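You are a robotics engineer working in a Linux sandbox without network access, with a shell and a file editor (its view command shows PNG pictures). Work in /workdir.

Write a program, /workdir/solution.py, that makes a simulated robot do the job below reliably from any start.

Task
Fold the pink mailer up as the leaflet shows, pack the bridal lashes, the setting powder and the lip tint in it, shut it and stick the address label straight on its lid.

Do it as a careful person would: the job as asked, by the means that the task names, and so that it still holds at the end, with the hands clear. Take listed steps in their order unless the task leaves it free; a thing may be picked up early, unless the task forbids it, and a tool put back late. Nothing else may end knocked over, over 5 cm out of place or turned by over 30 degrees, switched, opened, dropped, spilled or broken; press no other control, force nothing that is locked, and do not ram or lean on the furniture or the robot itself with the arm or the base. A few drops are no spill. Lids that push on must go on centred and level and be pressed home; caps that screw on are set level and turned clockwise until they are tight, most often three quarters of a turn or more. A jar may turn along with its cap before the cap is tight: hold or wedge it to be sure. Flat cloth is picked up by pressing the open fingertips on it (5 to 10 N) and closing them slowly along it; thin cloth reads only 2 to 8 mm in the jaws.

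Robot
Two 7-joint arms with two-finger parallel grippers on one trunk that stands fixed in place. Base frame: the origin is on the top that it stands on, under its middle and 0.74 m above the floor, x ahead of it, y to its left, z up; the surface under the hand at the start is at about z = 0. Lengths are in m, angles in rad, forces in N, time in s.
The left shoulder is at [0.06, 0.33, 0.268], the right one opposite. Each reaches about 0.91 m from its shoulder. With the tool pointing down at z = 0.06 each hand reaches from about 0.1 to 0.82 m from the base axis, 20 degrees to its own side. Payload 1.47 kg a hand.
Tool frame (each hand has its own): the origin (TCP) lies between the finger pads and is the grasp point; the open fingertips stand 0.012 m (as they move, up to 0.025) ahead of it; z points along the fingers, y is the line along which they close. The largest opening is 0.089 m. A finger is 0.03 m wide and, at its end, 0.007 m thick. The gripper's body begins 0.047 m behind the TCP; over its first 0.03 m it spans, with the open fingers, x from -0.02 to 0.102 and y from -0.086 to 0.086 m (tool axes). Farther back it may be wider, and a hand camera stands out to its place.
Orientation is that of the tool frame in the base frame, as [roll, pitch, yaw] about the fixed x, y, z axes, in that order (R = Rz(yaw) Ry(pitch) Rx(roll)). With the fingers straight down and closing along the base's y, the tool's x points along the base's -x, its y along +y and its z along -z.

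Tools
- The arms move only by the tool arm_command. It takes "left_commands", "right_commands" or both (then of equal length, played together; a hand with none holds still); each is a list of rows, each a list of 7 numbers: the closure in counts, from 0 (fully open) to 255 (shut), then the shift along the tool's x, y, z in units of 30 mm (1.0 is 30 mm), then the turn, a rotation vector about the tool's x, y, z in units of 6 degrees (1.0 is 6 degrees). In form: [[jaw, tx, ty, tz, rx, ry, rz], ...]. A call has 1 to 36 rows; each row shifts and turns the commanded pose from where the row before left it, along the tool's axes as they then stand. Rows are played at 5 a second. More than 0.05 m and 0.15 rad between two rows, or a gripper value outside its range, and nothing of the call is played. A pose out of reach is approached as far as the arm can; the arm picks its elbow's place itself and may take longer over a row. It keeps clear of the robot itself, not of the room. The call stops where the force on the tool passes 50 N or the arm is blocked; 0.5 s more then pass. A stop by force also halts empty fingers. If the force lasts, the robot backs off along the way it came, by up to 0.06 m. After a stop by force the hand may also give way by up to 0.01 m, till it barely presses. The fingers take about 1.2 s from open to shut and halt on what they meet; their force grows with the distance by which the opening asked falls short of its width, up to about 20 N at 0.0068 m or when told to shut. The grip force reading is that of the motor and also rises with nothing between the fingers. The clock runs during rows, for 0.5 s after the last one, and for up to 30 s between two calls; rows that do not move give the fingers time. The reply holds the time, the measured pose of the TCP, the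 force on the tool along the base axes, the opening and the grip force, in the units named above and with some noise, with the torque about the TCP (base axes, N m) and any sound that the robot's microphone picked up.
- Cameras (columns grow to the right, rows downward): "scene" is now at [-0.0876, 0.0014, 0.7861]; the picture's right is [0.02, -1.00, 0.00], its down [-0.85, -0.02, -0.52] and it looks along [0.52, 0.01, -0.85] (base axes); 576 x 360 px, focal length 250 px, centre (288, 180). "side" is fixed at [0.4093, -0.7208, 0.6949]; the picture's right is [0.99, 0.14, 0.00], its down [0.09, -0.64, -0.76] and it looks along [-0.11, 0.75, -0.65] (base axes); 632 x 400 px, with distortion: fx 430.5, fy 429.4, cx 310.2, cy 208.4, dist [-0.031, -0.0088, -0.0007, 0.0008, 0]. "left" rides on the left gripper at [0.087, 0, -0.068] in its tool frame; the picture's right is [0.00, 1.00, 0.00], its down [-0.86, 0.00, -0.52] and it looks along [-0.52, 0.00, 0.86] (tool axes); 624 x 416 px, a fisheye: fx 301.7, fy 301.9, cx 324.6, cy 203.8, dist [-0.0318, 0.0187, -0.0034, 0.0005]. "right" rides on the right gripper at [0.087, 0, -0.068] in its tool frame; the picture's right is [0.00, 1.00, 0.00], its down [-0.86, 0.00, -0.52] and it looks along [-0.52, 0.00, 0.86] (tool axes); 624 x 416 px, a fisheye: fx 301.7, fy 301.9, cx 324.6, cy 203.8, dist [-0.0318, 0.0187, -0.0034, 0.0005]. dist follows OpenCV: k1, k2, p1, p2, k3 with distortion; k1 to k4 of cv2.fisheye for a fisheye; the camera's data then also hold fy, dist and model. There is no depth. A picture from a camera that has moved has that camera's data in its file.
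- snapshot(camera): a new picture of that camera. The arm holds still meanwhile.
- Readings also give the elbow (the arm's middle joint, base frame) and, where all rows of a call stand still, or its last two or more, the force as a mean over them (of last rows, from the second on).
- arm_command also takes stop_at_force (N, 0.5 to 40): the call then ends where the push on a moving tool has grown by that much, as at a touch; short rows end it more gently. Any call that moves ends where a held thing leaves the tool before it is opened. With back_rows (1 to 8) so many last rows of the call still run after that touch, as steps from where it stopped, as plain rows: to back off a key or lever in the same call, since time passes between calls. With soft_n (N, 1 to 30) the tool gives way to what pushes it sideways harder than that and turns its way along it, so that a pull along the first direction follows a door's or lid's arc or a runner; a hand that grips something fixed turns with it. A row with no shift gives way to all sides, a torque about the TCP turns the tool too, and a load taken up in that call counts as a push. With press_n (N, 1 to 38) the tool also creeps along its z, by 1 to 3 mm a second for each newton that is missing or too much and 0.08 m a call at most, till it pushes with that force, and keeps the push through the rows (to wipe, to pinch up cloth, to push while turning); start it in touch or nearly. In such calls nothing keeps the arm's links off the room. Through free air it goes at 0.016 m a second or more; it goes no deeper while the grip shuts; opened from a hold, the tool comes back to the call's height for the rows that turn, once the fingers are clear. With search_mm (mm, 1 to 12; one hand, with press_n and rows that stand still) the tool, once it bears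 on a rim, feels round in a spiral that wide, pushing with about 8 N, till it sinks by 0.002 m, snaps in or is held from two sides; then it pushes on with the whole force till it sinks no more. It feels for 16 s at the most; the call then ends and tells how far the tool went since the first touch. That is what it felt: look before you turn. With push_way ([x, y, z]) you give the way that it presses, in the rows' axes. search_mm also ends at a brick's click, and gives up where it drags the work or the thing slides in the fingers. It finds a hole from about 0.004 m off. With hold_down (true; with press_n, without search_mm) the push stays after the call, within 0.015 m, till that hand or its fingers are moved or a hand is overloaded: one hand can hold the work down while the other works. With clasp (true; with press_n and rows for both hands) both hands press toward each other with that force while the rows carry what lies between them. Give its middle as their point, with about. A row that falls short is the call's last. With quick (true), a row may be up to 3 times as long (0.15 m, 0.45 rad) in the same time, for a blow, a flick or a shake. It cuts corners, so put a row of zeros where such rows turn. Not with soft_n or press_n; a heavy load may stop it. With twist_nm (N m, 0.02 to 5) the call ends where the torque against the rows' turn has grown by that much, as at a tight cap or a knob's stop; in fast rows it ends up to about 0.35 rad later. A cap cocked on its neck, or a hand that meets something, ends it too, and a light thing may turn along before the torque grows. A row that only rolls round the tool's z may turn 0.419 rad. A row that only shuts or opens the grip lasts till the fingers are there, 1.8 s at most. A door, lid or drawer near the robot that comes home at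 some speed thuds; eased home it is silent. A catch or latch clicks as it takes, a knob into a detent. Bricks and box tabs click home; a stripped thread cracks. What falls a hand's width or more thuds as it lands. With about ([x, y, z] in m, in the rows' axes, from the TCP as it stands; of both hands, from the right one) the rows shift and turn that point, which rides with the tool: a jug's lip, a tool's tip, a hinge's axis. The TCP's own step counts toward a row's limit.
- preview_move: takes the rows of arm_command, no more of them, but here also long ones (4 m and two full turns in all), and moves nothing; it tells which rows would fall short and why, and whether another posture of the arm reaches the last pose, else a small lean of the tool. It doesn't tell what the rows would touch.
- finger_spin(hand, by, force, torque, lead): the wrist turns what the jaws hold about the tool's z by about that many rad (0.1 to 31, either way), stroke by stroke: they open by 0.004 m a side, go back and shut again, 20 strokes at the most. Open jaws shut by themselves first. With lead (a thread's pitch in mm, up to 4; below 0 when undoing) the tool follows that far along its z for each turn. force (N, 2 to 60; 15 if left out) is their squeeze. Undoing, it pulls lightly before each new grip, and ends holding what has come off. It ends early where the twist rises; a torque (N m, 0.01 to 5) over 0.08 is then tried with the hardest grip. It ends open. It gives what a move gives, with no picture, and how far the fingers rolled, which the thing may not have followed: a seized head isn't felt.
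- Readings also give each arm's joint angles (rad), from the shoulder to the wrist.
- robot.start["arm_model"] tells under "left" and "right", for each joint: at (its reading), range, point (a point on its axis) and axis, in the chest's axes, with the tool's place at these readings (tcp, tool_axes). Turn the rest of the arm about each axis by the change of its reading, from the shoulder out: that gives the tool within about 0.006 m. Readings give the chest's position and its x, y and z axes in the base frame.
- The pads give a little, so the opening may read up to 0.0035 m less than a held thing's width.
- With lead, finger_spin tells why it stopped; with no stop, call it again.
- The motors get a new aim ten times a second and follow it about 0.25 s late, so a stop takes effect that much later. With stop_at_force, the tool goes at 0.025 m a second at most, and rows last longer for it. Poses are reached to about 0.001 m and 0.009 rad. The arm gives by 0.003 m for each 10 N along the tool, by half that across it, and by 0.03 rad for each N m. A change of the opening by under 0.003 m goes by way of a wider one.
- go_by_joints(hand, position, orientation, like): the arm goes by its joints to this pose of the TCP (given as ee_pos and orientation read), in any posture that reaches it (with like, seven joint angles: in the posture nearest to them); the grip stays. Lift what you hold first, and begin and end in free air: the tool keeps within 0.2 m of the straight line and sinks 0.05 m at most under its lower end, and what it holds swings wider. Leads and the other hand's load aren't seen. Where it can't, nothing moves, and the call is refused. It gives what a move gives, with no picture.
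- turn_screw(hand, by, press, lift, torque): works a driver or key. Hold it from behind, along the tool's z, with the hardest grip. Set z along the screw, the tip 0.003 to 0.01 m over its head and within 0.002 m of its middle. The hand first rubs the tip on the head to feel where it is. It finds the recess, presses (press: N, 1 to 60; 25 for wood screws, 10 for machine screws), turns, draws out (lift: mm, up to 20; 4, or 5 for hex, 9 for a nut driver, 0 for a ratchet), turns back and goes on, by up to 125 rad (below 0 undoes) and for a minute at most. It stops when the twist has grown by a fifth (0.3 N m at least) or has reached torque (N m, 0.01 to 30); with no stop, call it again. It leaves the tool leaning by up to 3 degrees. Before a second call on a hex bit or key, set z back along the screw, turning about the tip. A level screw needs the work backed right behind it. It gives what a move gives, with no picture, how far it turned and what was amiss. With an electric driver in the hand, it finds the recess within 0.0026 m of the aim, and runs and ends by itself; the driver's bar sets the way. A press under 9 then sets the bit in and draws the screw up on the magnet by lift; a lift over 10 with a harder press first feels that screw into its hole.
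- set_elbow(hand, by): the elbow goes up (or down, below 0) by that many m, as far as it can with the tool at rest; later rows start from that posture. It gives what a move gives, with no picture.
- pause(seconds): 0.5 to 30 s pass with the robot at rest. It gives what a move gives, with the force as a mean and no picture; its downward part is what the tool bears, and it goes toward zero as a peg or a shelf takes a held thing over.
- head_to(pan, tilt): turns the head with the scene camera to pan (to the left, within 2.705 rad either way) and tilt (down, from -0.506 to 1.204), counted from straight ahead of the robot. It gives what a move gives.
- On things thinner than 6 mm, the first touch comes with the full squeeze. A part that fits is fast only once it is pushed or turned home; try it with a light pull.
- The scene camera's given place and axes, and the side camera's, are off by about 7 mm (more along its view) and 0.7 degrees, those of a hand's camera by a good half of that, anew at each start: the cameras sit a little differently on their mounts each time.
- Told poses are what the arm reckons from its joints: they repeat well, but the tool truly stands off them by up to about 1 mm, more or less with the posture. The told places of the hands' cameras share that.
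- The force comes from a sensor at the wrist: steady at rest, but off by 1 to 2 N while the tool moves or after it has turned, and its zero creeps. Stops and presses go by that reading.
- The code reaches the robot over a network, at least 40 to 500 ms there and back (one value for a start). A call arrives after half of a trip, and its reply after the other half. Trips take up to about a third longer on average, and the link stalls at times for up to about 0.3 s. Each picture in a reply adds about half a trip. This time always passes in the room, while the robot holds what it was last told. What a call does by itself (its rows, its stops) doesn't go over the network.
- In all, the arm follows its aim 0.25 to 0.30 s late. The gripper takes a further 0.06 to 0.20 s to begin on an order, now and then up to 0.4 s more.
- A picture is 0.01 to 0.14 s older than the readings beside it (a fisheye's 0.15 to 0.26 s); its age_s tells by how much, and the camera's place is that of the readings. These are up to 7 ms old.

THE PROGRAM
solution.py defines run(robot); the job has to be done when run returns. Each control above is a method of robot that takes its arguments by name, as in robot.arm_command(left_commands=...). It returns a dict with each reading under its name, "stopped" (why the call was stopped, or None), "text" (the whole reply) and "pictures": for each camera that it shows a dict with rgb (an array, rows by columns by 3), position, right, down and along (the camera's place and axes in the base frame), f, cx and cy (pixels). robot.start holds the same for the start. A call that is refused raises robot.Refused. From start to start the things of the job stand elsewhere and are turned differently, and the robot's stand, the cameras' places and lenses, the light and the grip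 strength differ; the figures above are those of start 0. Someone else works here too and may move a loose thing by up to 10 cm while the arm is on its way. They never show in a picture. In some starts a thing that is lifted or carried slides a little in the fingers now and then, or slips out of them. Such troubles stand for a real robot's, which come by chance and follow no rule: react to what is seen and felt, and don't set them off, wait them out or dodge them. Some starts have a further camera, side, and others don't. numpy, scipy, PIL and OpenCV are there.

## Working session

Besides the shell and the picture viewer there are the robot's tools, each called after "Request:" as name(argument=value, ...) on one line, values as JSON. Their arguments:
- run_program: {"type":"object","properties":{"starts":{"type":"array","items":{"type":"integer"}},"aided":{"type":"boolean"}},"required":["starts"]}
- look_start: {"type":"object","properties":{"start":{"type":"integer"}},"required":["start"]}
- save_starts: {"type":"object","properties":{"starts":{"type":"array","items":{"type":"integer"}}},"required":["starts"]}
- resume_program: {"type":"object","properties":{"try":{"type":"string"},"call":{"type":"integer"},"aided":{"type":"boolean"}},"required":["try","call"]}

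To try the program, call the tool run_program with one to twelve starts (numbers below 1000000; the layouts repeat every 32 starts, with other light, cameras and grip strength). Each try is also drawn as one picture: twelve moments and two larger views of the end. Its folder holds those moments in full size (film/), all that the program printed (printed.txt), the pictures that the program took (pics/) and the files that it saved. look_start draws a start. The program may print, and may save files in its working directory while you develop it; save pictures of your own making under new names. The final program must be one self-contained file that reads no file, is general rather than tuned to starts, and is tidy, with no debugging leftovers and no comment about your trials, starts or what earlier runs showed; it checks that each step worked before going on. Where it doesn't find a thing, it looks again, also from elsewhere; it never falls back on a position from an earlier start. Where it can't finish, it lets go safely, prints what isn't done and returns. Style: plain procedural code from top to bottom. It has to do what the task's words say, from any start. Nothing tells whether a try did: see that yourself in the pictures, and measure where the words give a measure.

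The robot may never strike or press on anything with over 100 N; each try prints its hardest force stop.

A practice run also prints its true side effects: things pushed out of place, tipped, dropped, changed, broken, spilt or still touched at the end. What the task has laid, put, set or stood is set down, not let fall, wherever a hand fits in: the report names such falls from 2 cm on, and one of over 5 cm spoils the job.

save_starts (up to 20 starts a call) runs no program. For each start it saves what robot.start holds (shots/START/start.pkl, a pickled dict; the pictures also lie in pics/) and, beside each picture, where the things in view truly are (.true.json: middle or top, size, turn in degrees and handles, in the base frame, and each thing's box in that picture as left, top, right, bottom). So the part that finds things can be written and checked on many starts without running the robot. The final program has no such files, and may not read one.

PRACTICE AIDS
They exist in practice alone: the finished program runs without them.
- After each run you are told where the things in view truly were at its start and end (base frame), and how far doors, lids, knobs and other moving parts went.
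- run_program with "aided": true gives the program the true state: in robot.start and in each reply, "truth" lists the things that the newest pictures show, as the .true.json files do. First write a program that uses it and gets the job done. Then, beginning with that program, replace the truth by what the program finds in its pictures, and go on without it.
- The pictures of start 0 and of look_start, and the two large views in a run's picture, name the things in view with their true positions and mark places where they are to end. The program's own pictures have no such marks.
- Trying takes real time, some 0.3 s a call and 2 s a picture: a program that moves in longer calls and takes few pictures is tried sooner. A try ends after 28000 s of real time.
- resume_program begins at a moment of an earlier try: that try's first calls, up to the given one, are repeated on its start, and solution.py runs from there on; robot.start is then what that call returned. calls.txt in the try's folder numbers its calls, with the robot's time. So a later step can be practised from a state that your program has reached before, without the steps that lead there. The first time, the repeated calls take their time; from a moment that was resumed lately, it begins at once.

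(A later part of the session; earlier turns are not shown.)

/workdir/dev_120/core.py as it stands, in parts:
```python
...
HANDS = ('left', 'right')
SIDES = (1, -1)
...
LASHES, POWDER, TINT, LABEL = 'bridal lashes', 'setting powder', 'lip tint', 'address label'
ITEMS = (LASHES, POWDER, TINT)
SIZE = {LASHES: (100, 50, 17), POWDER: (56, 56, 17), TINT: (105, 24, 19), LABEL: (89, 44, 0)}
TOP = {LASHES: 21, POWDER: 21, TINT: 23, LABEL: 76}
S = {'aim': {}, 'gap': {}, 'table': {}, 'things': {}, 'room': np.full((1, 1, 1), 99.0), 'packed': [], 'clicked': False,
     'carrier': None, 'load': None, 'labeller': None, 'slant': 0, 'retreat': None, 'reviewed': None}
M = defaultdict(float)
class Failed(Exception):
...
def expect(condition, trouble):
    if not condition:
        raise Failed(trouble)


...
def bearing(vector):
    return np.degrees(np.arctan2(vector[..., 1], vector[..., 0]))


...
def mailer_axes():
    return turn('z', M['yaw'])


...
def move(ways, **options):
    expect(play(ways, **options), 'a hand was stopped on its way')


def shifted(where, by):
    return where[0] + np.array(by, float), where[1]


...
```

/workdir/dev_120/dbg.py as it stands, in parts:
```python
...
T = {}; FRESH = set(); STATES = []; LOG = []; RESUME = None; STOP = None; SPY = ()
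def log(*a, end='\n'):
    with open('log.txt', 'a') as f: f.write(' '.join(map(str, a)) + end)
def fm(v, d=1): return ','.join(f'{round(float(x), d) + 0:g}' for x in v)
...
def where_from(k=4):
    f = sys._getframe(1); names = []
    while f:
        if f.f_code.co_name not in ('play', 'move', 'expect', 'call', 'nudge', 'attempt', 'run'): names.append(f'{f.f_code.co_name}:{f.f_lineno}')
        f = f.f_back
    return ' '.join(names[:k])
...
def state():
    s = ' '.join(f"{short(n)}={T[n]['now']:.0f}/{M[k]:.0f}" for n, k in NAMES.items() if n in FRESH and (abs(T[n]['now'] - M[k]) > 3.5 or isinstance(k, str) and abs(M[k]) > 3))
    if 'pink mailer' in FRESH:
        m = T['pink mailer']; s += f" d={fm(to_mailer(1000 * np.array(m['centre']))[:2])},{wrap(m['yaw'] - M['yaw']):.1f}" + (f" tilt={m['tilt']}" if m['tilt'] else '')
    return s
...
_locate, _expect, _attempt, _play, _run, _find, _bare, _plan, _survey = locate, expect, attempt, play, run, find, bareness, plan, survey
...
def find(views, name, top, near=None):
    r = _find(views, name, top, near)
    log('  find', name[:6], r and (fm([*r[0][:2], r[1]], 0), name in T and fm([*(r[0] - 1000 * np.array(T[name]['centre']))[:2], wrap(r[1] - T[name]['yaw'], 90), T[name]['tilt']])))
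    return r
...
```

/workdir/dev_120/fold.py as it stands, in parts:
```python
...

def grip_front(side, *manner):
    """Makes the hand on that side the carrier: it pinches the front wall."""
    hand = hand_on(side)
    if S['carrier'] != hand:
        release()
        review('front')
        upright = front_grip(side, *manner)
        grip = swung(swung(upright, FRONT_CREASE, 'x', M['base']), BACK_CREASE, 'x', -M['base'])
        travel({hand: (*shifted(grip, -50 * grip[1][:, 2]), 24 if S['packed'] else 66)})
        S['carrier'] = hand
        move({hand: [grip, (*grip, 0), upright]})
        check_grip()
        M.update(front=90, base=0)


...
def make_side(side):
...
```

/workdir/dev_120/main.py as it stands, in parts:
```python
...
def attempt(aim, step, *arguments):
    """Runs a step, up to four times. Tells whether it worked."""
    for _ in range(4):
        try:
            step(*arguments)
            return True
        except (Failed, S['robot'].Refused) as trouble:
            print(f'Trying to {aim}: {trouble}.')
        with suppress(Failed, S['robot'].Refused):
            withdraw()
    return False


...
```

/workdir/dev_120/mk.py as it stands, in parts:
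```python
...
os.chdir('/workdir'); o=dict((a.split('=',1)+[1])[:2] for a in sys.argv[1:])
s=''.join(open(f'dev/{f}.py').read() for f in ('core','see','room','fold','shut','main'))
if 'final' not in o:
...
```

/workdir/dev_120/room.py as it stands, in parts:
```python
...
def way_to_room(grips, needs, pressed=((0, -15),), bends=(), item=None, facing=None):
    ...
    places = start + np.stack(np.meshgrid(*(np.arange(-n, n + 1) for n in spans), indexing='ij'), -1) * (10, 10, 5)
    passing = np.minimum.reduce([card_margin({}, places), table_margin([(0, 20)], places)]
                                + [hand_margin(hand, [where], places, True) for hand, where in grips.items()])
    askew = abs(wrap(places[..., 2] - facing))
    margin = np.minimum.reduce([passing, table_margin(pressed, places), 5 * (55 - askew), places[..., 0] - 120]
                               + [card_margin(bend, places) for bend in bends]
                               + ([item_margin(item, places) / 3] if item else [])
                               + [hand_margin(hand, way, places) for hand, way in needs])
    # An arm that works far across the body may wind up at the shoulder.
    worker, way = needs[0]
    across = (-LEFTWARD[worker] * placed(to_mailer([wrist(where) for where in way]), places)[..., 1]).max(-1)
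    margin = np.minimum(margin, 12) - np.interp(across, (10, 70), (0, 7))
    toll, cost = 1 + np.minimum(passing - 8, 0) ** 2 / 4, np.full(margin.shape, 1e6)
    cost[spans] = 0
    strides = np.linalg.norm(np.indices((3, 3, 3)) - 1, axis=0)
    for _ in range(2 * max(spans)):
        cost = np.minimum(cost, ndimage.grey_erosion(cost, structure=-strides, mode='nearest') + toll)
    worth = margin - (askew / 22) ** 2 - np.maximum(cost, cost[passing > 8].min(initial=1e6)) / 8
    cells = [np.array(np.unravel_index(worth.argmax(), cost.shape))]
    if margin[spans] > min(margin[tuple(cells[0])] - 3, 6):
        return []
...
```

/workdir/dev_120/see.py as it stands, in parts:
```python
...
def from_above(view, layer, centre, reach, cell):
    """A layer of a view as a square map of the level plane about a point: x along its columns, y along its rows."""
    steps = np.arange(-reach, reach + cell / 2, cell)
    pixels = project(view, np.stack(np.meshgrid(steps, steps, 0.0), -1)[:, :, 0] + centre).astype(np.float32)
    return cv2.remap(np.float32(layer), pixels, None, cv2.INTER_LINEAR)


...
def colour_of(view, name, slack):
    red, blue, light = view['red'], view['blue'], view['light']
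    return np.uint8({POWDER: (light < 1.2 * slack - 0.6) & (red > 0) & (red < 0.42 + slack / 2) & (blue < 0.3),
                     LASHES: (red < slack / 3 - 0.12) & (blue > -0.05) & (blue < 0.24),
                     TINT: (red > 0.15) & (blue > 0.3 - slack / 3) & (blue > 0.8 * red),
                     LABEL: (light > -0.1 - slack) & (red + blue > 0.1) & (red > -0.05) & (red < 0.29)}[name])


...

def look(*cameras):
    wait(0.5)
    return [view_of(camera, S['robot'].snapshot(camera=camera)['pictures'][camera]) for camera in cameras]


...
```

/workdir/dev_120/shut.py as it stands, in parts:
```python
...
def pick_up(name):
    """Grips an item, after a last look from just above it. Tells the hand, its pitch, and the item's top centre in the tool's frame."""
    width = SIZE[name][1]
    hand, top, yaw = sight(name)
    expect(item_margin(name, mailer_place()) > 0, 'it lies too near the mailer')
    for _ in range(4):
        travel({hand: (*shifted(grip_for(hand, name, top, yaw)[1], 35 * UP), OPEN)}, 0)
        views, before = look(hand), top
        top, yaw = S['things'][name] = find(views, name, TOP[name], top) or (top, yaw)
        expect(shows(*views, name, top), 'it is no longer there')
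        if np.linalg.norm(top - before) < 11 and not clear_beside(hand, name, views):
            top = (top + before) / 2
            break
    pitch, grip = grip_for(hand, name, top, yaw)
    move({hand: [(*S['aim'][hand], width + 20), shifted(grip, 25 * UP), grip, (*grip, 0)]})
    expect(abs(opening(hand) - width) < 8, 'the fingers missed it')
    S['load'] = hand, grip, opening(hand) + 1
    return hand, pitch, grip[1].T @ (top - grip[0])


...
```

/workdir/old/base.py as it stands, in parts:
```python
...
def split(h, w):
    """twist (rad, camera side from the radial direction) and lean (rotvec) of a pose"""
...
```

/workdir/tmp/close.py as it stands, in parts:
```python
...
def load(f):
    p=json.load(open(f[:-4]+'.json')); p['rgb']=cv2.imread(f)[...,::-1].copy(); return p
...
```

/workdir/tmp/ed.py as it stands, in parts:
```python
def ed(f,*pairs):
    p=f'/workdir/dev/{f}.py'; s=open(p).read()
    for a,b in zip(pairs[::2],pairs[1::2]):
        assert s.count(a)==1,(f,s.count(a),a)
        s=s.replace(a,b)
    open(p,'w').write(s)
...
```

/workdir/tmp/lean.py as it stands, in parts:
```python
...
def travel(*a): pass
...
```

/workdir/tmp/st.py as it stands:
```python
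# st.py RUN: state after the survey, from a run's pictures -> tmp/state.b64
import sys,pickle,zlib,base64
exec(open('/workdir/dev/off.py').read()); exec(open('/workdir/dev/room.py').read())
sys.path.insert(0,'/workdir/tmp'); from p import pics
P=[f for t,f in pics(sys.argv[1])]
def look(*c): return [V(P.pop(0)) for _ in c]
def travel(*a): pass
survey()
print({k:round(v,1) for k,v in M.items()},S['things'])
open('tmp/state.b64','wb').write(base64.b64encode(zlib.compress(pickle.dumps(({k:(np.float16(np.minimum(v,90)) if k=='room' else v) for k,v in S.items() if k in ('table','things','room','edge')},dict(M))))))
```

View /workdir/tmp/o.png

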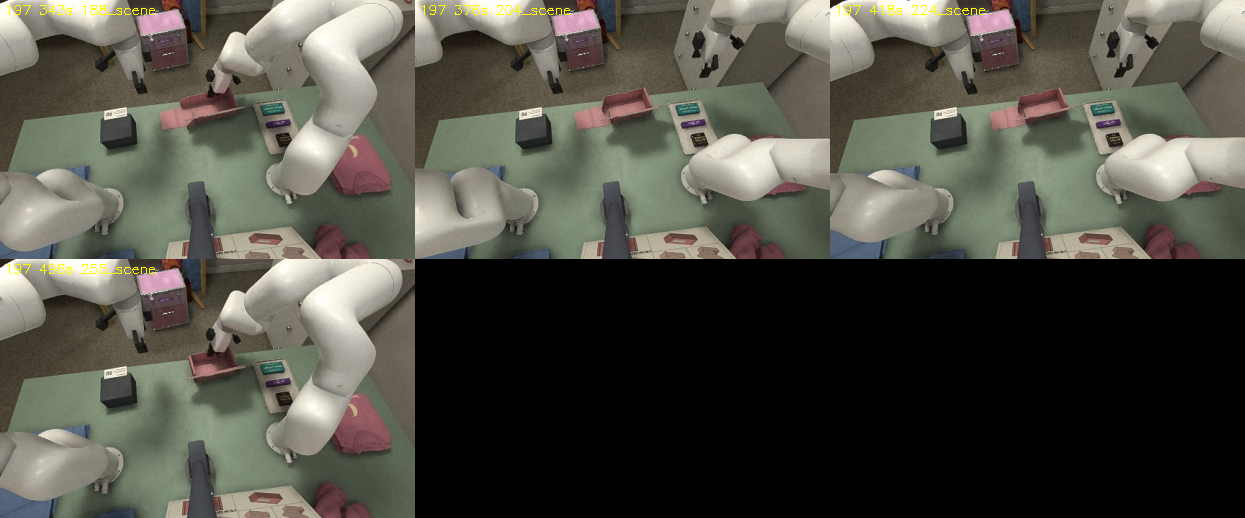

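```bash
cd /workdir && sed -i "s/-ref\[d\]/-ref.get(d,0)/" tmp/close3.py && python3 tmp/close3.py; cat tmp/x2.py; cat > solution.py <<'E'
def run(robot):
    print(robot.start.get('stopped'))
    print(robot.start.get('text'))
    raise SystemError('probe only')
E
```

```text
(-0.25, 0, 0.25) 10 median [ 1.42 -0.33  0.61] p90 [7.7 5.3] min score 0.46 [('193', 5, -7), ('197', 2, -5), ('201', 10, -9), ('206', 0, -24), ('183', -1, -6), ('165', 4, -6)] fallback dist [4, 10, 8, 6, 8, 12, 12, 26, 3, 10, 4, 10, 4, 4, 2, 3]
(-0.5, -0.25, 0) 10 median [-1.22 -0.5   0.46] p90 [7.9 4.8] min score 0.32 [('196', -13, 1), ('197', -4, -5), ('201', -4, -9), ('206', -11, -27), ('183', -1, -6), ('163', 16, 4), ('165', -4, -6)] fallback dist [4, 3, 8, 6, 13, 13, 10, 31, 2, 10, 2, 10, 2, 12, 2, 3]
(-0.75, -0.5, -0.25, 0) 10 median [-1.22 -0.5   0.34] p90 [7.9 4.8] min score 0.24 [('196', -13, 1), ('197', -4, -5), ('201', -4, -9), ('206', -11, -27), ('183', -1, -6), ('163', 16, 4), ('165', -4, -6)] fallback dist [4, 3, 8, 6, 13, 13, 10, 31, 2, 10, 2, 10, 2, 12, 2, 3]
(-0.5, -0.25, 0) 8 median [-0.85 -0.15  0.48] p90 [7.9 4.8] min score 0.34 [('196', 23, 2), ('197', -6, -5), ('201', -4, -9), ('206', -11, -27), ('183', -1, -6), ('163', 16, 4), ('165', -6, -6)] fallback dist [4, 2, 8, 6, 13, 24, 10, 31, 2, 10, 2, 10, 2, 12, 2, 3]
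def survey():
    s, m = pickle.loads(zlib.decompress(base64.b64decode(STATE))); S.update(s); S['room'] = S['room'].astype(float); M.update(m)
    M.update({k: 90 for k in PANELS if k != 'base'}); S['packed'] = list(ITEMS); S['labeller'] = 'left'; S['gap']['left'] = 0
    p, R = pose('right'); M['yaw'] = bearing(-R[:, 0]); M['x'], M['y'] = (p + 35 * heading(M['yaw']) - 4 * heading(M['yaw'] + 90))[:2]
    log(mailer_place())
def plan(): return [('lay the label on', lay_label), ('press the label down', press_label)]
_check = check
def check(*a):
    _check(*a); snap('right', 'left'); t = T[LABEL]; log('     label', fm([*to_mailer(1000 * np.array(t['centre'])), wrap(t['yaw'] - M['yaw'], 180), t['tilt']]), t['foot_top_z'], LABEL in FRESH)
def attempt(aim, step, *a):
    log('#', aim)
    try: step(*a); return True
    except Failed as e: log(e)
```

Request:
resume_program(try="120_start197", call=161)

```text
start 197: the program crashed; ended at 360 s after 0 calls; force stops 0; side effects: gift front is still touched; gift right front ear is still touched; picture: runs/121_start197/film.png
truly, at the start (base frame, m): pink mailer middle [0.275, -0.071, 0.002], turned 62.0 degrees; bridal lashes middle [0.371, -0.386, 0.013], turned 91.0 degrees; pink mailer inside top [0.272, -0.069, 0.003], turned 62.0 degrees; setting powder middle [0.215, -0.388, 0.013], turned 91.0 degrees; lip tint middle [0.293, -0.387, 0.014], turned 91.0 degrees; address label middle [0.407, 0.29, 0.076], turned 94.0 degrees; pink mailer right front ear middle [0.402, -0.01, 0.002], turned to -0.0 degrees (shut 90.0, open 0.0); pink mailer front wall middle [0.351, -0.111, 0.002], turned to 0.0 degrees (shut 90.0, open 0.0); pink mailer right outer wall middle [0.334, 0.043, 0.002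], turned to -0.0 degrees (shut 90.0, open 0.0); pink mailer right wall top middle [0.352, 0.076, 0.002], turned to -0.0 degrees (shut 90.0, open 0.0); pink mailer right inner wall middle [0.369, 0.109, 0.002], turned to -0.0 degrees (shut 90.0, open 0.0); folded pyjama top middle [0.075, -0.622, 0.031], turned 90.0 degrees; pink mailer right back ear middle [0.252, 0.068, 0.002], turned to 0.0 degrees (shut 90.0, open 0.0); pink mailer back wall middle [0.199, -0.031, 0.002], turned to -0.0 degrees (shut 90.0, open 0.0); folded pyjama top middle [0.078, -0.616, 0.01], turned 89.0 degrees; pink mailer left front ear middle [0.298, -0.21, 0.002], turned to -0.0 degrees (shut 90.0, open 0.0)
truly, at the end (base frame, m): pink mailer middle [0.414, -0.116, 0.002], turned 97.0 degrees; bridal lashes middle [0.371, -0.386, 0.013], turned 91.0 degrees; pink mailer inside top [0.41, -0.116, 0.003], turned 97.0 degrees; setting powder middle [0.215, -0.388, 0.013], turned 91.0 degrees; lip tint middle [0.293, -0.387, 0.014], turned 91.0 degrees; address label middle [0.407, 0.29, 0.076], turned 94.0 degrees; pink mailer right front ear middle [0.436, -0.034, 0.035], turned to 118.3 degrees (shut 90.0, open 0.0); pink mailer front wall middle [0.465, -0.11, 0.036], turned to 89.8 degrees (shut 90.0, open 0.0); pink mailer right outer wall middle [0.399, 0.011, 0.002], turned to 0.3 degrees (shut 90.0, open 0.0); pink mailer right back ear middle [0.371, -0.032, 0.037], turned to 93.7 degrees (shut 90.0, open 0.0); pink mailer right wall top middle [0.395, 0.049, 0.002], turned to 1.0 degrees (shut 90.0, open 0.0); pink mailer left front ear middle [0.453, -0.202, 0.035], turned to 89.5 degrees (shut 90.0, open 0.0); pink mailer left inner wall middle [0.424, -0.202, 0.037],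 turned to 88.6 degrees (shut 90.0, open 0.0); pink mailer left wall top middle [0.424, -0.206, 0.071], turned to 90.8 degrees (shut 90.0, open 0.0); pink mailer left outer wall middle [0.425, -0.209, 0.037], turned to 89.6 degrees (shut 90.0, open 0.0); pink mailer back wall middle [0.359, -0.122, 0.036], turned to 83.7 degrees (shut 90.0, open 0.0)
truly, parts that move: pink mailer right front ear turns from 90 (shut) to 0 (open) degrees: -0 at the start, -3.6 to 118.3 on the way, 118.3 at the end; pink mailer front wall turns from 90 (shut) to 0 (open) degrees: 0 at the start, 0 to 136.5 on the way, 89.8 at the end; pink mailer right outer wall turns from 90 (shut) to 0 (open) degrees: -0 at the start, -0 to 2.5 on the way, 0.3 at the end; pink mailer right wall top turns from 90 (shut) to 0 (open) degrees: -0 at the start, -0 to 1.1 on the way, 1 at the end; pink mailer right inner wall turns from 90 (shut) to 0 (open) degrees: -0 at the start, -0 to 1.2 on the way, 1.1 at the end; pink mailer right back ear turns from 90 (shut) to 0 (open) degrees: 0 at the start, -53.4 to 161.1 on the way, 93.7 at the end; pink mailer back wall turns from 90 (shut) to 0 (open) degrees: -0 at the start, -0 to 154.9 on the way, 83.7 at the end; pink mailer left front ear turns from 90 (shut) to 0 (open) degrees: -0 at the start, -3.6 to 166.2 on the way, 89.5 at the end
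None
time_s: 359.5
left_ee_pos: [0.4187, -0.0167, 0.0373]
left_orientation: [3.005, 0.31, 1.691]
left_force: [-3.2, 1.7, 1.8]
left_ft_torque: [0.05, -0.31, 0.1]
left_opening: 0.0
left_grasp_force: 22.4
left_joint angles: [3.056, -0.461, -2.423, 2.353, -0.846, 0.185, 3.065]
left_elbow: [0.2281, 0.3101, 0.513]
left hand out of reach, approached as far as the arm can: row 10 (row 10: joint 1, 7 at its end (1 is at the shoulder); short by 0.011 m and 0.052 rad)
right_ee_pos: [0.4662, -0.1175, 0.0636]
right_orientation: [-3.138, 0.349, -1.452]
right_force: [-0.3, -1.1, 0.7]
right_ft_torque: [-0.04, -0.14, -0.04]
right_opening: 0.0027
right_grasp_force: 24.4
right_joint angles: [0.67, 0.222, -0.286, 2.332, 0.724, 0.621, 1.244]
right_elbow: [0.1579, -0.2708, 0.5431]
left joints allow a turn about the tool's z of: [6.283, 0.0]
chest position: [-0.0001, -0.0001, 0.2679]
chest axes: [[1.0, 0.0, 0.0], [0.0, 1.0, 0.0], [0.0, 0.0, 1.0]]
head pan, tilt: [-0.141, 1.084]
Traceback (most recent call last):
  File "solution.py", line 4, in run
    raise SystemError('probe only')
SystemError: probe only
```

```bash
cd /workdir && grep -n "def grip_front\|def shows\|def attempt\|def way_to_room\|^S = " dev/*.py | cut -c1-50; cat > tmp/e.py <<'E'
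exec(open('tmp/ed.py').read())
import glob
def where(t): return [f for f in ('core','see','room','fold','shut','main') if t in open(f'dev/{f}.py').read()][0]
ed(where('def grip_front'), """        travel({hand: (*shifted(grip, -50 * grip[1][:, 2]), 24 if S['packed'] else 66)})
        S['carrier'] = hand
        move({hand: [grip, (*grip, 0), upright]})
""", """        # The inner finger has to keep off packed items, and the outer one off a wall that leans out.
        entry, gap = (shifted(grip, mailer_axes() @ (0, -6, 0)), 36) if S['packed'] else (grip, 66)
        travel({hand: (*shifted(entry, -50 * grip[1][:, 2]), gap)})
        S['carrier'] = hand
        move({hand: [entry, (*entry, 20)] * bool(S['packed']) + [grip, (*grip, 0), upright]})
""")
ed('see', """def look(*cameras):""", '''def match_outline(view, name, top, yaw):
    """Where near a place a thing's outline covers its colour best. This also works where its patch runs into shadows."""
    coloured = from_above(view, sum(colour_of(view, name, slack) for slack in (-0.25, 0, 0.25)), top, 110, 2)
    steps = np.arange(-64, 65, 2)
    local = (steps + 1j * steps[:, None]) * np.exp(-1j * np.radians(yaw))
    outside = np.maximum(abs(local.real) - SIZE[name][0] / 2, abs(local.imag) - SIZE[name][1] / 2)
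    shape = np.float32(-np.sign(outside) * (outside < 10) / (outside < 0).sum())
    _, score, _, corner = cv2.minMaxLoc(cv2.matchTemplate(coloured, shape, cv2.TM_CCORR))
    expect(score > 0.75, 'it is no longer there')
    return top + np.r_[2 * np.array(corner) - 46, 0], yaw


def look(*cameras):''')
ed('shut', "find(views, name, TOP[name], top) or (top, yaw)", "find(views, name, TOP[name], top) or match_outline(*views, name, top, yaw)")
ed('room', """    # An arm that works far across the body may wind up at the shoulder.
""", """    # An arm that works far across the body may wind up at the shoulder. Once it has, the mailer is drawn toward its side.
""", """    margin = np.minimum(margin, 12) - np.interp(across, (10, 70), (0, 7))
""", """    too_far = min(70, across[spans]) if worker in S['wound'] else 70
    margin = np.minimum(margin, 12) - np.interp(across, (too_far - 60, too_far), (0, 7))
""")
ed('main', """Tells whether it worked.\"\"\"
""", """Tells whether it worked.\"\"\"
    S['wound'] = []
""", """            print(f'Trying to {aim}: {trouble}.')
""", """            print(f'Trying to {aim}: {trouble}.')
        S['wound'] = [hand for hand in HANDS if abs(S['reply'][hand + '_joint angles'][2]) > 1.4]
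""")
ed('core', "'reviewed': None}", "'reviewed': None, 'wound': []}")
E
python3 tmp/e.py && python3 dev/mk.py final && cp solution.py tmp/cand.py && cat > tmp/close4.py <<'E'
import sys,pickle,importlib.util,numpy as np,cv2
sp=importlib.util.spec_from_file_location('s','/workdir/tmp/cand.py'); s=importlib.util.module_from_spec(sp); sp.loader.exec_module(s)
keep=pickle.load(open('tmp/close.pkl','rb'))
def m(v,n,c,R):
    try: return (s.match_outline(v,n,c,s.bearing(R[:,1])+90)[0]-c)@R
    except s.Failed: return None
for n in s.ITEMS:
    r=[(d,m(v,n,c,R)) for d,f,name,v,c,R in keep if name==n]
    print(n,len(r),'none',[d for d,x in r if x is None],'far',[(d,x[:2].round().tolist()) for d,x in r if x is not None and np.hypot(*x[:2])>13])
# powder absent: views of the tint taken after the powder was packed
r=[(d,m(v,s.POWDER,c,R)) for d,f,name,v,c,R in keep if name==s.TINT]
print('absent powder',len(r),'false',[(d,x[:2].round().tolist()) for d,x in r if x is not None])
E
python3 tmp/close4.py
```

```text
dev/core.py:29:S = {'aim': {}, 'gap': {}, 'table':
dev/dbg.py:65:def attempt(aim, *a):
dev/fold.py:34:def grip_front(side, *manner):
dev/main.py:24:def attempt(aim, step, *arguments):
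dev/room.py:129:def way_to_room(grips, needs, pres
dev/see.py:164:def shows(view, name, centre):
bridal lashes 52 none ['168'] far [('196', [-1.0, 32.0]), ('204', [12.0, -32.0])]
setting powder 49 none [] far [('206', [2.0, -26.0])]
lip tint 50 none ['183', '168'] far [('199', [-7.0, 30.0])]
absent powder 50 false [('186', [-32.0, 2.0]), ('199', [45.0, 8.0])]
```

```bash
cd /workdir && sed -i 's/expect(score > 0.75, /expect(score > 1.05, /' dev/see.py && python3 dev/mk.py final && cp solution.py tmp/cand.py && python3 tmp/close4.py && python3 tmp/st.py 120_start197 | cut -c1-80 && cat > tmp/x3.py <<E
STATE = b'$(cat tmp/state.b64)'
def survey():
    s, m = pickle.loads(zlib.decompress(base64.b64decode(STATE))); S.update(s); S['room'] = S['room'].astype(float); M.update(m)
    M.update({'x': 414, 'y': -116, 'yaw': 97, 'front': 90, 'back': 86, 'lid': -28, ('back ear', 1): 90, **{(n, -1): 90 for n in ('outer', 'top', 'inner', 'front ear', 'back ear')}})
    S['carrier'] = 'right'; S['gap'].update(left=0, right=0)
FIRST = [1]
def again():
    if FIRST: FIRST.pop(); raise Failed('as replayed')
    make_side(1)
def plan(): return [('lock the other side', again), *[(f'pack the {name}', pack, name) for name in ITEMS], ('fold one wing', fold_wing, -1)]
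_find2 = find
def find(views, name, top, near=None):
    if name == POWDER and 'pick_up' in where_from(2).split()[-1]: return None
    return _find2(views, name, top, near)
_match = match_outline
def match_outline(view, name, top, yaw):
    r = _match(view, name, top, yaw); log('  match', fm(r[0] - top), fm((r[0] - 1000 * np.array(T[name]['centre']))[:2])); return r
SPY = ['grip_front']
E
python3 dev/mk.py extra=tmp/x3.py
```

```text
bridal lashes 52 none ['168'] far [('196', [-1.0, 32.0]), ('204', [12.0, -32.0])]
setting powder 49 none [] far [('206', [2.0, -26.0])]
lip tint 50 none ['183', '168'] far [('199', [-7.0, 30.0])]
absent powder 50 false []
{'x': np.float64(275.3), 'y': np.float64(-70.6), 'yaw': np.float64(62.5), ('left
```

Request:
resume_program(try="120_start197", call=161, aided=true)

```text
start 197: the program ran to its end; ended at 687 s after 155 calls; force stops 0; side effects: none; picture: runs/122_start197/film.png
truly, at the start (base frame, m): pink mailer middle [0.275, -0.071, 0.002], turned 62.0 degrees; bridal lashes middle [0.371, -0.386, 0.013], turned 91.0 degrees; pink mailer inside top [0.272, -0.069, 0.003], turned 62.0 degrees; setting powder middle [0.215, -0.388, 0.013], turned 91.0 degrees; lip tint middle [0.293, -0.387, 0.014], turned 91.0 degrees; address label middle [0.407, 0.29, 0.076], turned 94.0 degrees; pink mailer right front ear middle [0.402, -0.01, 0.002], turned to -0.0 degrees (shut 90.0, open 0.0); pink mailer front wall middle [0.351, -0.111, 0.002], turned to 0.0 degrees (shut 90.0, open 0.0); pink mailer right outer wall middle [0.334, 0.043, 0.002], turned to -0.0 degrees (shut 90.0, open 0.0); pink mailer right wall top middle [0.352, 0.076, 0.002], turned to -0.0 degrees (shut 90.0, open 0.0);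 pink mailer right inner wall middle [0.369, 0.109, 0.002], turned to -0.0 degrees (shut 90.0, open 0.0); folded pyjama top middle [0.075, -0.622, 0.031], turned 90.0 degrees; pink mailer right back ear middle [0.252, 0.068, 0.002], turned to 0.0 degrees (shut 90.0, open 0.0); pink mailer back wall middle [0.199, -0.031, 0.002], turned to -0.0 degrees (shut 90.0, open 0.0); folded pyjama top middle [0.078, -0.616, 0.01], turned 89.0 degrees; pink mailer left front ear middle [0.298, -0.21, 0.002], turned to -0.0 degrees (shut 90.0, open 0.0)
truly, at the end (base frame, m): pink mailer middle [0.455, -0.075, 0.002], turned 96.0 degrees; bridal lashes middle [0.453, -0.076, 0.012], turned -85.0 degrees; pink mailer inside top [0.451, -0.076, 0.003], turned 96.0 degrees; setting powder middle [0.444, -0.076, 0.029], turned 95.0 degrees; lip tint middle [0.454, -0.076, 0.046], turned -84.0 degrees; address label middle [0.407, 0.29, 0.076], turned 94.0 degrees; pink mailer right lid wing middle [0.368, 0.024, 0.113], turned to -0.3 degrees (shut 90.0, open 0.0); pink mailer left lid wing middle [0.408, -0.157, 0.125], turned to 102.9 degrees (shut 90.0, open 0.0); pink mailer right wall top middle [0.445, 0.015, 0.071], turned to 85.0 degrees (shut 90.0, open 0.0); label feeder middle [0.346, 0.285, 0.038], turned 94.0 degrees; pink mailer left wall top middle [0.464, -0.165, 0.071], turned to 90.4 degrees (shut 90.0, open 0.0); pink mailer tuck flap middle [0.338, -0.087, 0.182], turned to 0.8 degrees (shut 90.0, open 0.0); pink mailer left back ear middle [0.436, -0.168, 0.034], turned to 89.5 degrees (shut 90.0, open 0.0); pink mailer right outer wall middle [0.445, 0.018, 0.036], turned to 89.6 degrees (shut 90.0, open 0.0); pink mailer left outer wall middle [0.465,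 -0.168, 0.036], turned to 89.6 degrees (shut 90.0, open 0.0); pink mailer right back ear middle [0.417, 0.012, 0.034], turned to 89.5 degrees (shut 90.0, open 0.0)
truly, parts that move: pink mailer right front ear turns from 90 (shut) to 0 (open) degrees: -0 at the start, -0 to 164.7 on the way, 89.5 at the end; pink mailer front wall turns from 90 (shut) to 0 (open) degrees: 0 at the start, 0 to 90.6 on the way, 89.4 at the end; pink mailer right outer wall turns from 90 (shut) to 0 (open) degrees: -0 at the start, -0 to 90.5 on the way, 89.6 at the end; pink mailer right wall top turns from 90 (shut) to 0 (open) degrees: -0 at the start, -0 to 85.7 on the way, 85 at the end; pink mailer right inner wall turns from 90 (shut) to 0 (open) degrees: -0 at the start, -0 to 107.8 on the way, 94.4 at the end; pink mailer right back ear turns from 90 (shut) to 0 (open) degrees: 0 at the start, 0 to 133.9 on the way, 89.5 at the end; pink mailer back wall turns from 90 (shut) to 0 (open) degrees: -0 at the start, -0 to 91 on the way, 91 at the end; pink mailer left front ear turns from 90 (shut) to 0 (open) degrees: -0 at the start, -0 to 89.5 on the way, 89.4 at the end
Trying to lock the other side: as replayed.
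Trying to lock the other side: a hand was stopped on its way.
The mailer is folded, packed, shut and labelled.
```

```bash
cd /workdir; cut -c1-175 runs/122_start197/log.txt | grep -v "  find"
```

```text
# find the things t359.5
# lock the other side t359.5
  elbow t368 left 100,-34,-58,126,-29,75,149 -> 56,-17,-24,128,-7,68,130 []
  loc t372 (412,-116,96) rfe=69/0 d=-0.3,-0.9,0.9 b0.7 0s
  travel:294 t377 L(249,-16,235)F(1,2,2)o88.8 R(-17,-52,86)F(0,1,0)o65.5 fw=90/90 bw=84/86 l=-27/-28 rfe=69/0 d=-0.3,-0.9,0.9
  grip_front:834 t380 L(249,-16,235)F(1,2,2)o88.8 R(0,-51,40)F(1,1,0)o2.7 fw=90/90 bw=84/86 l=-27/-28 rfe=69/0 d=-0.1,1.1,-0.1
  room fold_ears:1063 412,-116,96 5 -> 442,-106,101 6,7
   ! t400 left hand out of reach, approached as far as the arm can: row 10 (row 10: joint 1, 7 at its end (1 is at the shoulder); short by 0.008 m and 0.035 rad) fold_ears:106
  FAIL a hand was stopped on its way fold_ears:1066 make_side:1160
  at fail t400 L(86,-21,15)F(1,3,2)o0.0 R(0,-51,40)F(-1,0,0)o2.7 fw=90/90 bw=84/86 rfe=126/0 rbe=94/90 d=-0.2,0.1,-0.1
  elbow t410 left 101,-35,-58,126,-30,76,149 -> 69,-20,-35,128,-12,69,133 []
  loc t416 (410,-116,96) rfe=69/0 d=0,-1.6,0.1 b0.6 0s
  travel:294 t421 L(249,-15,235)F(1,2,2)o88.8 R(-17,-52,86)F(0,1,0)o65.5 fw=90/90 bw=84/86 l=-27/-28 rfe=69/0 rbe=94/90 d=0,-1.6,0.1
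  grip_front:834 t424 L(249,-15,235)F(1,2,2)o88.8 R(-1,-51,39)F(0,1,1)o2.7 fw=90/90 bw=84/86 l=-27/-28 rfe=69/0 rbe=94/90 d=0.2,0.4,0.1
  room fold_ears:1063 410,-116,96 5 -> 440,-106,101 6,7
  room raise_side:1108 410,-116,96 5 -> 440,-56,86 12,14
  loc t462 (440,-56,86) fw=90/90 bw=84/86 l=-27/-28 rfe=96/90 rbe=94/90 d=-0.2,0.5,-0.2 b0.1 0s
   ! t479 stopped in row 4 (left hand): the held thing left the tool roll_side:1140 make_side:1168
   ! t491 heard: click roll_side:1141 make_side:1168
  loc t506 (439,-54,86) fw=89/90 bw=84/86 rwt=86/90 riw=94/90 d=-0.6,-0.8,-0.1 tilt=1 b0.1 0s
# pack the bridal lashes t506.5
  loc t514 (440,-54,86) rwt=86/90 d=-1.1,0,0.4 b0.3 0s
  elbow t521 right 43,-42,-47,148,-32,67,28 -> 12,-30,-21,149,-12,59,10 []
# pack the setting powder t549.0
  loc t557 (440,-55,86) rwt=85/90 d=-0.2,2.2,0.4 b0.6 1s
  elbow t564 right 12,-59,-28,162,-25,74,24 -> -8,-53,-11,163,-9,69,9 []
  match 10,4,0 14.7,-0.1
# pack the lip tint t588.0
  loc t594 (440,-55,86) rwt=85/90 d=-0.3,2.1,0.3 b0.6 2s
# fold one wing t628.6
  travel:294 t635 L(246,58,234)F(0,2,1)o88.8 R(-253,21,235)F(0,0,0)o88.8 rwt=85/90 d=-0.3,2.1,0.3
  loc t637 (435,-54,86) rwt=85/90 d=-0.5,-3.2,-0.1 b0.7 1s
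  travel:294 t641 L(17,-58,87)F(0,2,2)o36.3 R(-253,18,235)F(0,0,0)o88.8 fw=86/84 bw=83/86 rwt=85/90 riw=94/90 d=-0.5,-3.2,-0.1
  grip_front:834 t645 L(0,-51,40)F(0,4,3)o3.2 R(-253,18,235)F(0,0,0)o88.8 fw=89/84 bw=83/86 rwt=85/90 riw=94/90 d=-0.8,0.8,-0.1
  room fold_wing:1319 435,-54,86 -81 -> 455,-74,96 12,5
  loc t652 (456,-75,95) fw=90/90 bw=83/86 rwt=85/90 riw=94/90 d=0.2,0.7,0.8 b0.4 0s
  loc t655 (457,-75,96) fw=90/90 bw=83/86 rwt=85/90 riw=94/90 d=-0.1,1.7,0.3 b0.4 2s
  loc t681 (457,-74,96) fw=89/90 bw=91/86 rwt=85/90 riw=94/90 d=-0.5,2.2,-0.2 b0.3 0s
# clear the hands t680.7
```

```bash
cd /workdir && cp dev_120/room.py dev_120/main.py dev_120/core.py dev/ && python3 dev/mk.py final && diff old/solution_120_final.py solution.py; python3 tmp/st.py 120_start203 | cut -c1-80 && cat > tmp/x3.py <<E
STATE = b'$(cat tmp/state.b64)'
def survey():
    s, m = pickle.loads(zlib.decompress(base64.b64decode(STATE))); S.update(s); S['room'] = S['room'].astype(float); M.update(m)
    M.update({'x': 330, 'y': -79, 'yaw': -86, 'front': 90, 'back': 86, 'lid': -30, **{(n, k): 90 for n in ('outer', 'top', 'inner', 'front ear', 'back ear') for k in SIDES}})
    S['packed'] = list(ITEMS)
def plan(): return _plan()[-8:]
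SPY = ['grip_front']
E
python3 dev/mk.py extra=tmp/x3.py
```

```text
538a539,550
> def match_outline(view, name, top, yaw):
>     """Where near a place a thing's outline covers its colour best. This also works where its patch runs into shadows."""
>     coloured = from_above(view, sum(colour_of(view, name, slack) for slack in (-0.25, 0, 0.25)), top, 110, 2)
>     steps = np.arange(-64, 65, 2)
>     local = (steps + 1j * steps[:, None]) * np.exp(-1j * np.radians(yaw))
>     outside = np.maximum(abs(local.real) - SIZE[name][0] / 2, abs(local.imag) - SIZE[name][1] / 2)
>     shape = np.float32(-np.sign(outside) * (outside < 10) / (outside < 0).sum())
>     _, score, _, corner = cv2.minMaxLoc(cv2.matchTemplate(coloured, shape, cv2.TM_CCORR))
>     expect(score > 1.05, 'it is no longer there')
>     return top + np.r_[2 * np.array(corner) - 46, 0], yaw
> 
> 
816c828,830
<         travel({hand: (*shifted(grip, -50 * grip[1][:, 2]), 24 if S['packed'] else 66)})
---
>         # The inner finger has to keep off packed items, and the outer one off a wall that leans out.
>         entry, gap = (shifted(grip, mailer_axes() @ (0, -6, 0)), 36) if S['packed'] else (grip, 66)
>         travel({hand: (*shifted(entry, -50 * grip[1][:, 2]), gap)})
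818c832
<         move({hand: [grip, (*grip, 0), upright]})
---
>         move({hand: [entry, (*entry, 20)] * bool(S['packed']) + [grip, (*grip, 0), upright]})
1239c1253
<         top, yaw = S['things'][name] = find(views, name, TOP[name], top) or (top, yaw)
---
>         top, yaw = S['things'][name] = find(views, name, TOP[name], top) or match_outline(*views, name, top, yaw)
{'x': np.float64(75.4), 'y': np.float64(-173.8), 'yaw': np.float64(-89.0), ('lef
```

Request:
resume_program(try="120_start203", call=336, aided=true)

```text
start 203: the program ran to its end; ended at 1075 s after 166 calls; force stops 0; side effects: none; picture: runs/123_start203/film.png
truly, at the start (base frame, m): pink mailer middle [0.076, -0.174, 0.002], turned -89.0 degrees; bridal lashes middle [0.025, 0.19, 0.013], turned -90.0 degrees; pink mailer inside top [0.08, -0.174, 0.003], turned -89.0 degrees; setting powder middle [0.181, 0.19, 0.013], turned -90.0 degrees; lip tint middle [0.103, 0.19, 0.014], turned -90.0 degrees; address label middle [-0.003, -0.468, 0.076], turned -106.0 degrees; leaflet middle [0.533, -0.137, 0.133], turned -85.0 degrees; pink mailer tuck flap middle [0.327, -0.169, 0.002], turned to -0.0 degrees (shut 90.0, open 0.0); pink mailer left lid wing middle [0.243, -0.063, 0.002], turned to 0.0 degrees (shut 90.0, open 0.0); pyjama top middle [0.629, 0.206, 0.035], its own corners (two of the hem, then the upper outer ends) [[0.653, 0.146, 0.001], [0.606, 0.197, 0.001], [0.64, 0.312, 0.001], [0.668, 0.231, 0.001]], the middle of its top edge [0.65, 0.222, 0.077], 17% lying open; pink mailer lid middle [0.246, -0.17, 0.002], turned to -0.0 degrees (shut 90.0, open 0.0); shorts middle [0.608, -0.531, 0.028], its own corners (two of the hem, then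 the upper outer ends) [[0.533, -0.539, 0.001], [0.623, -0.438, 0.002], [0.573, -0.481, 0.023], [0.707, -0.492, 0.001]], the middle of its top edge [0.669, -0.477, 0.017], 20% lying open; pink mailer right lid wing middle [0.248, -0.278, 0.002], turned to 0.0 degrees (shut 90.0, open 0.0); pink mailer left back ear middle [0.158, -0.059, 0.002], turned to 0.0 degrees (shut 90.0, open 0.0); folded shorts middle [0.34, -0.748, 0.024], turned 0.0 degrees; label feeder middle [0.056, -0.485, 0.038], turned -106.0 degrees
truly, at the end (base frame, m): pink mailer middle [0.228, -0.015, 0.002], turned 38.0 degrees; bridal lashes middle [0.225, -0.014, 0.012], turned 37.0 degrees; pink mailer inside top [0.226, -0.012, 0.003], turned 38.0 degrees; setting powder middle [0.225, -0.01, 0.029], turned -53.0 degrees; lip tint middle [0.226, -0.015, 0.046], turned 37.0 degrees; address label middle [0.221, -0.018, 0.07], turned 35.0 degrees; pink mailer right wall top middle [0.299, 0.04, 0.071], turned to 88.6 degrees (shut 90.0, open 0.0); pink mailer right back ear middle [0.282, 0.063, 0.034], turned to 89.5 degrees (shut 90.0, open 0.0); pink mailer right lid wing middle [0.288, 0.034, 0.043], turned to 99.4 degrees (shut 90.0, open 0.0); pink mailer left wall top middle [0.157, -0.07, 0.07], turned to 92.7 degrees (shut 90.0, open 0.0); pink mailer right outer wall middle [0.302, 0.042, 0.036], turned to 89.6 degrees (shut 90.0, open 0.0); pink mailer right inner wall middle [0.296, 0.038, 0.037], turned to 90.8 degrees (shut 90.0, open 0.0); folded pyjama top middle [0.325, 0.422, 0.031], turned -90.0 degrees; pink mailer front wall middle [0.26, -0.056, 0.036], turned to 89.1 degrees (shut 90.0, open 0.0); order tray middle [0.105, 0.19, 0.006], turned -90.0 degrees; pink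 mailer tuck flap middle [0.258, -0.054, 0.035], turned to 88.1 degrees (shut 90.0, open 0.0)
truly, parts that move: pink mailer tuck flap turns from 90 (shut) to 0 (open) degrees: -0 at the start, -26.1 to 113.9 on the way, 88.1 at the end; pink mailer left lid wing turns from 90 (shut) to 0 (open) degrees: 0 at the start, 0 to 172 on the way, 100.1 at the end; pink mailer lid turns from 90 (shut) to 0 (open) degrees: -0 at the start, -64.8 to 92.5 on the way, 91.5 at the end; pink mailer right lid wing turns from 90 (shut) to 0 (open) degrees: 0 at the start, 0 to 172 on the way, 99.4 at the end; pink mailer left back ear turns from 90 (shut) to 0 (open) degrees: 0 at the start, -51.6 to 163.9 on the way, 89.5 at the end; pink mailer right back ear turns from 90 (shut) to 0 (open) degrees: 0 at the start, -27.5 to 166.9 on the way, 89.5 at the end; pink mailer right inner wall turns from 90 (shut) to 0 (open) degrees: -0 at the start, -0 to 109.8 on the way, 90.8 at the end; pink mailer right wall top turns from 90 (shut) to 0 (open) degrees: -0 at the start, -0 to 88.6 on the way, 88.6 at the end
The mailer is folded, packed, shut and labelled.
```

```bash
cd /workdir; cut -c1-165 runs/123_start203/log.txt | grep -v "  find\|elbow"; python3 dev/mk.py final
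```

```text
# find the things t744.7
# fold one wing t744.7
  loc t746 (333,-78,-86) lwt=83/90 liw=97/90 rwt=82/90 riw=97/90 d=0.5,-6.7,1.4 b1.1 0s
  travel:294 t750 L(-18,-58,86)F(4,-1,2)o35.6 R(249,-26,236)F(-1,-1,0)o88.8 fw=82/79 bw=82/86 lwt=83/90 liw=97/90 rwt=82/90 riw=97/90 d=0.5,-6.7,1.4
  grip_front:833 t753 L(0,-51,40)F(5,0,3)o3.2 R(249,-26,236)F(-1,-1,0)o88.8 fw=89/79 bw=82/86 lwt=83/90 liw=97/90 rwt=82/90 riw=97/90 d=1,1.3,0.4
  room fold_wing:1318 333,-78,-86 -55 -> 303,-78,-106 12,9
  loc t760 (307,-82,-106) fw=90/90 bw=82/86 lwt=83/90 liw=97/90 rwt=82/90 riw=97/90 d=-1.3,-5.4,-0.4 b2.1 0s
  loc t762 (306,-81,-107) fw=90/90 bw=82/86 lwt=83/90 liw=97/90 rwt=82/90 riw=97/90 d=-0.7,-4.4,1.0 b1.9 2s
  loc t781 (306,-81,-107) fw=90/90 bw=82/86 lwt=83/90 liw=97/90 rwt=82/90 riw=97/90 d=-0.4,-4.3,1.0 b1.9 1s
# fold the other wing t781.1
  let_go:803 t784 L(-16,-56,82)F(5,0,2)o24.0 R(239,73,235)F(0,-1,0)o88.8 fw=90/90 bw=82/86 lwt=83/90 liw=97/90 rwt=82/90 riw=97/90 d=-0.4,-4.3,1.0
  travel:294 t786 L(-240,-73,235)F(5,0,2)o88.8 R(239,73,235)F(0,-1,0)o88.8 tf=5/0 lwt=83/90 liw=97/90 rwt=82/90 d=-0.4,-4.3,1.0
  loc t788 (305,-81,-107) tf=5/0 lwt=83/90 liw=97/90 rwt=82/90 riw=97/90 d=-0.8,-3.3,0.6 b1.5 0s
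  travel:294 t791 L(-240,-70,235)F(5,0,2)o88.8 R(18,-58,85)F(0,-1,0)o35.6 fw=90/90 bw=82/86 lwt=83/90 liw=97/90 rwt=82/90 riw=97/90 d=-0.8,-3.3,0.6
  grip_front:833 t796 L(-240,-70,235)F(5,0,2)o88.8 R(0,-51,40)F(-1,-1,1)o3.2 fw=90/90 bw=82/86 lwt=83/90 liw=97/90 rwt=82/90 riw=97/90 d=-1,0.8,-0.4
  room fold_wing:1318 305,-81,-107 -60 -> 285,-51,-92 12,8
  loc t803 (287,-51,-92) fw=90/90 bw=82/86 lwt=83/90 liw=97/90 rwt=82/90 riw=97/90 d=-0.3,-0.7,0.4 b0.9 0s
  loc t805 (286,-52,-92) fw=90/90 bw=82/86 lwt=83/90 liw=97/90 rwt=82/90 riw=97/90 d=-0.6,-0.2,-0.1 b1.0 1s
  loc t824 (286,-52,-92) fw=90/90 bw=87/86 lwt=82/90 liw=97/90 rwt=82/90 riw=97/90 d=-0.6,-0.1,-0.3 b1.1 1s
# bend the tuck flap t823.8
  room bend_tuck:1341 286,-52,-92 1 -> 336,158,-87 12,44
  loc t843 (336,159,-87) fw=90/90 bw=87/86 lwt=82/90 liw=97/90 rwt=82/90 riw=97/90 d=-1.2,0.5,-0.1 b0.6 0s
# shut the lid t864.9
  loc t868 (336,159,-87) fw=90/90 bw=85/86 lwt=82/90 liw=97/90 rwt=82/90 riw=97/90 d=-1.2,0.5,-0.1 tilt=1 b0.8 1s
  room close_lid:1371 336,159,-87 -19 -> 246,-31,-87 12,44
  loc t883 (247,-31,-87) fw=90/90 bw=85/86 lwt=82/90 liw=97/90 rwt=82/90 riw=97/90 d=-1,-0.7,0.3 b1.0 0s
   ! t933 stopped in row 1 (left hand): the held thing left the tool let_up:330 close_lid:1386
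  loc t936 (248,-33,-88) lwt=83/90 liw=97/90 llw=100/90 rwt=81/90 riw=98/90 rlw=100/90 d=-1.2,-0.6,0.5 b0.4 1s
# make room for the label t936.3
  room <module>:74 248,-33,-88 -365 -> 228,-13,37 12,61
  loc t989 (229,-16,38) fw=89/90 tf=90/90 rlw=99/90 d=0.8,1.4,-0.1 b1.0 1s
# take the label t989.0
# lay the label on t1018.6
  line -1.2,0.4 ('-2.1,2.4,108,-0.1,18', [0.096, 0.121]) fw=89/90 bw=91/90 l=89/91 tf=90/90 llw=100/90 d=0.8,1.4,-0.1
  line 1.1,-3.6 ('-7.9,3.2,70,-3.1,3', [0.069, 0.071]) l=92/91 llw=100/90 rlw=99/90 d=-0.6,1.2,-0.1
# press the label down t1044.5
  line 0.8,-3.7 ('-7.9,3.2,70,-3.1,3', [0.069, 0.071]) fw=89/90 bw=91/90 l=92/91 tf=88/90 rlw=99/90 d=-0.6,1.2,-0.1
# clear the hands t1070.6
```

```bash
cd /workdir && python3 dev/mk.py final && cp solution.py old/solution_124_final.py && cp -r dev dev_124 && grep -cE "truth|open\(|pickle|imwrite|STATE|log\('" solution.py; tail -4 solution.py
```

```text
0
        steps.pop(0)
    S['labeller'] = None
    attempt('clear the hands', withdraw)
    print('Not done: ' + ', '.join(step[0] for step in steps) + '.' if steps else 'The mailer is folded, packed, shut and labelled.')
```

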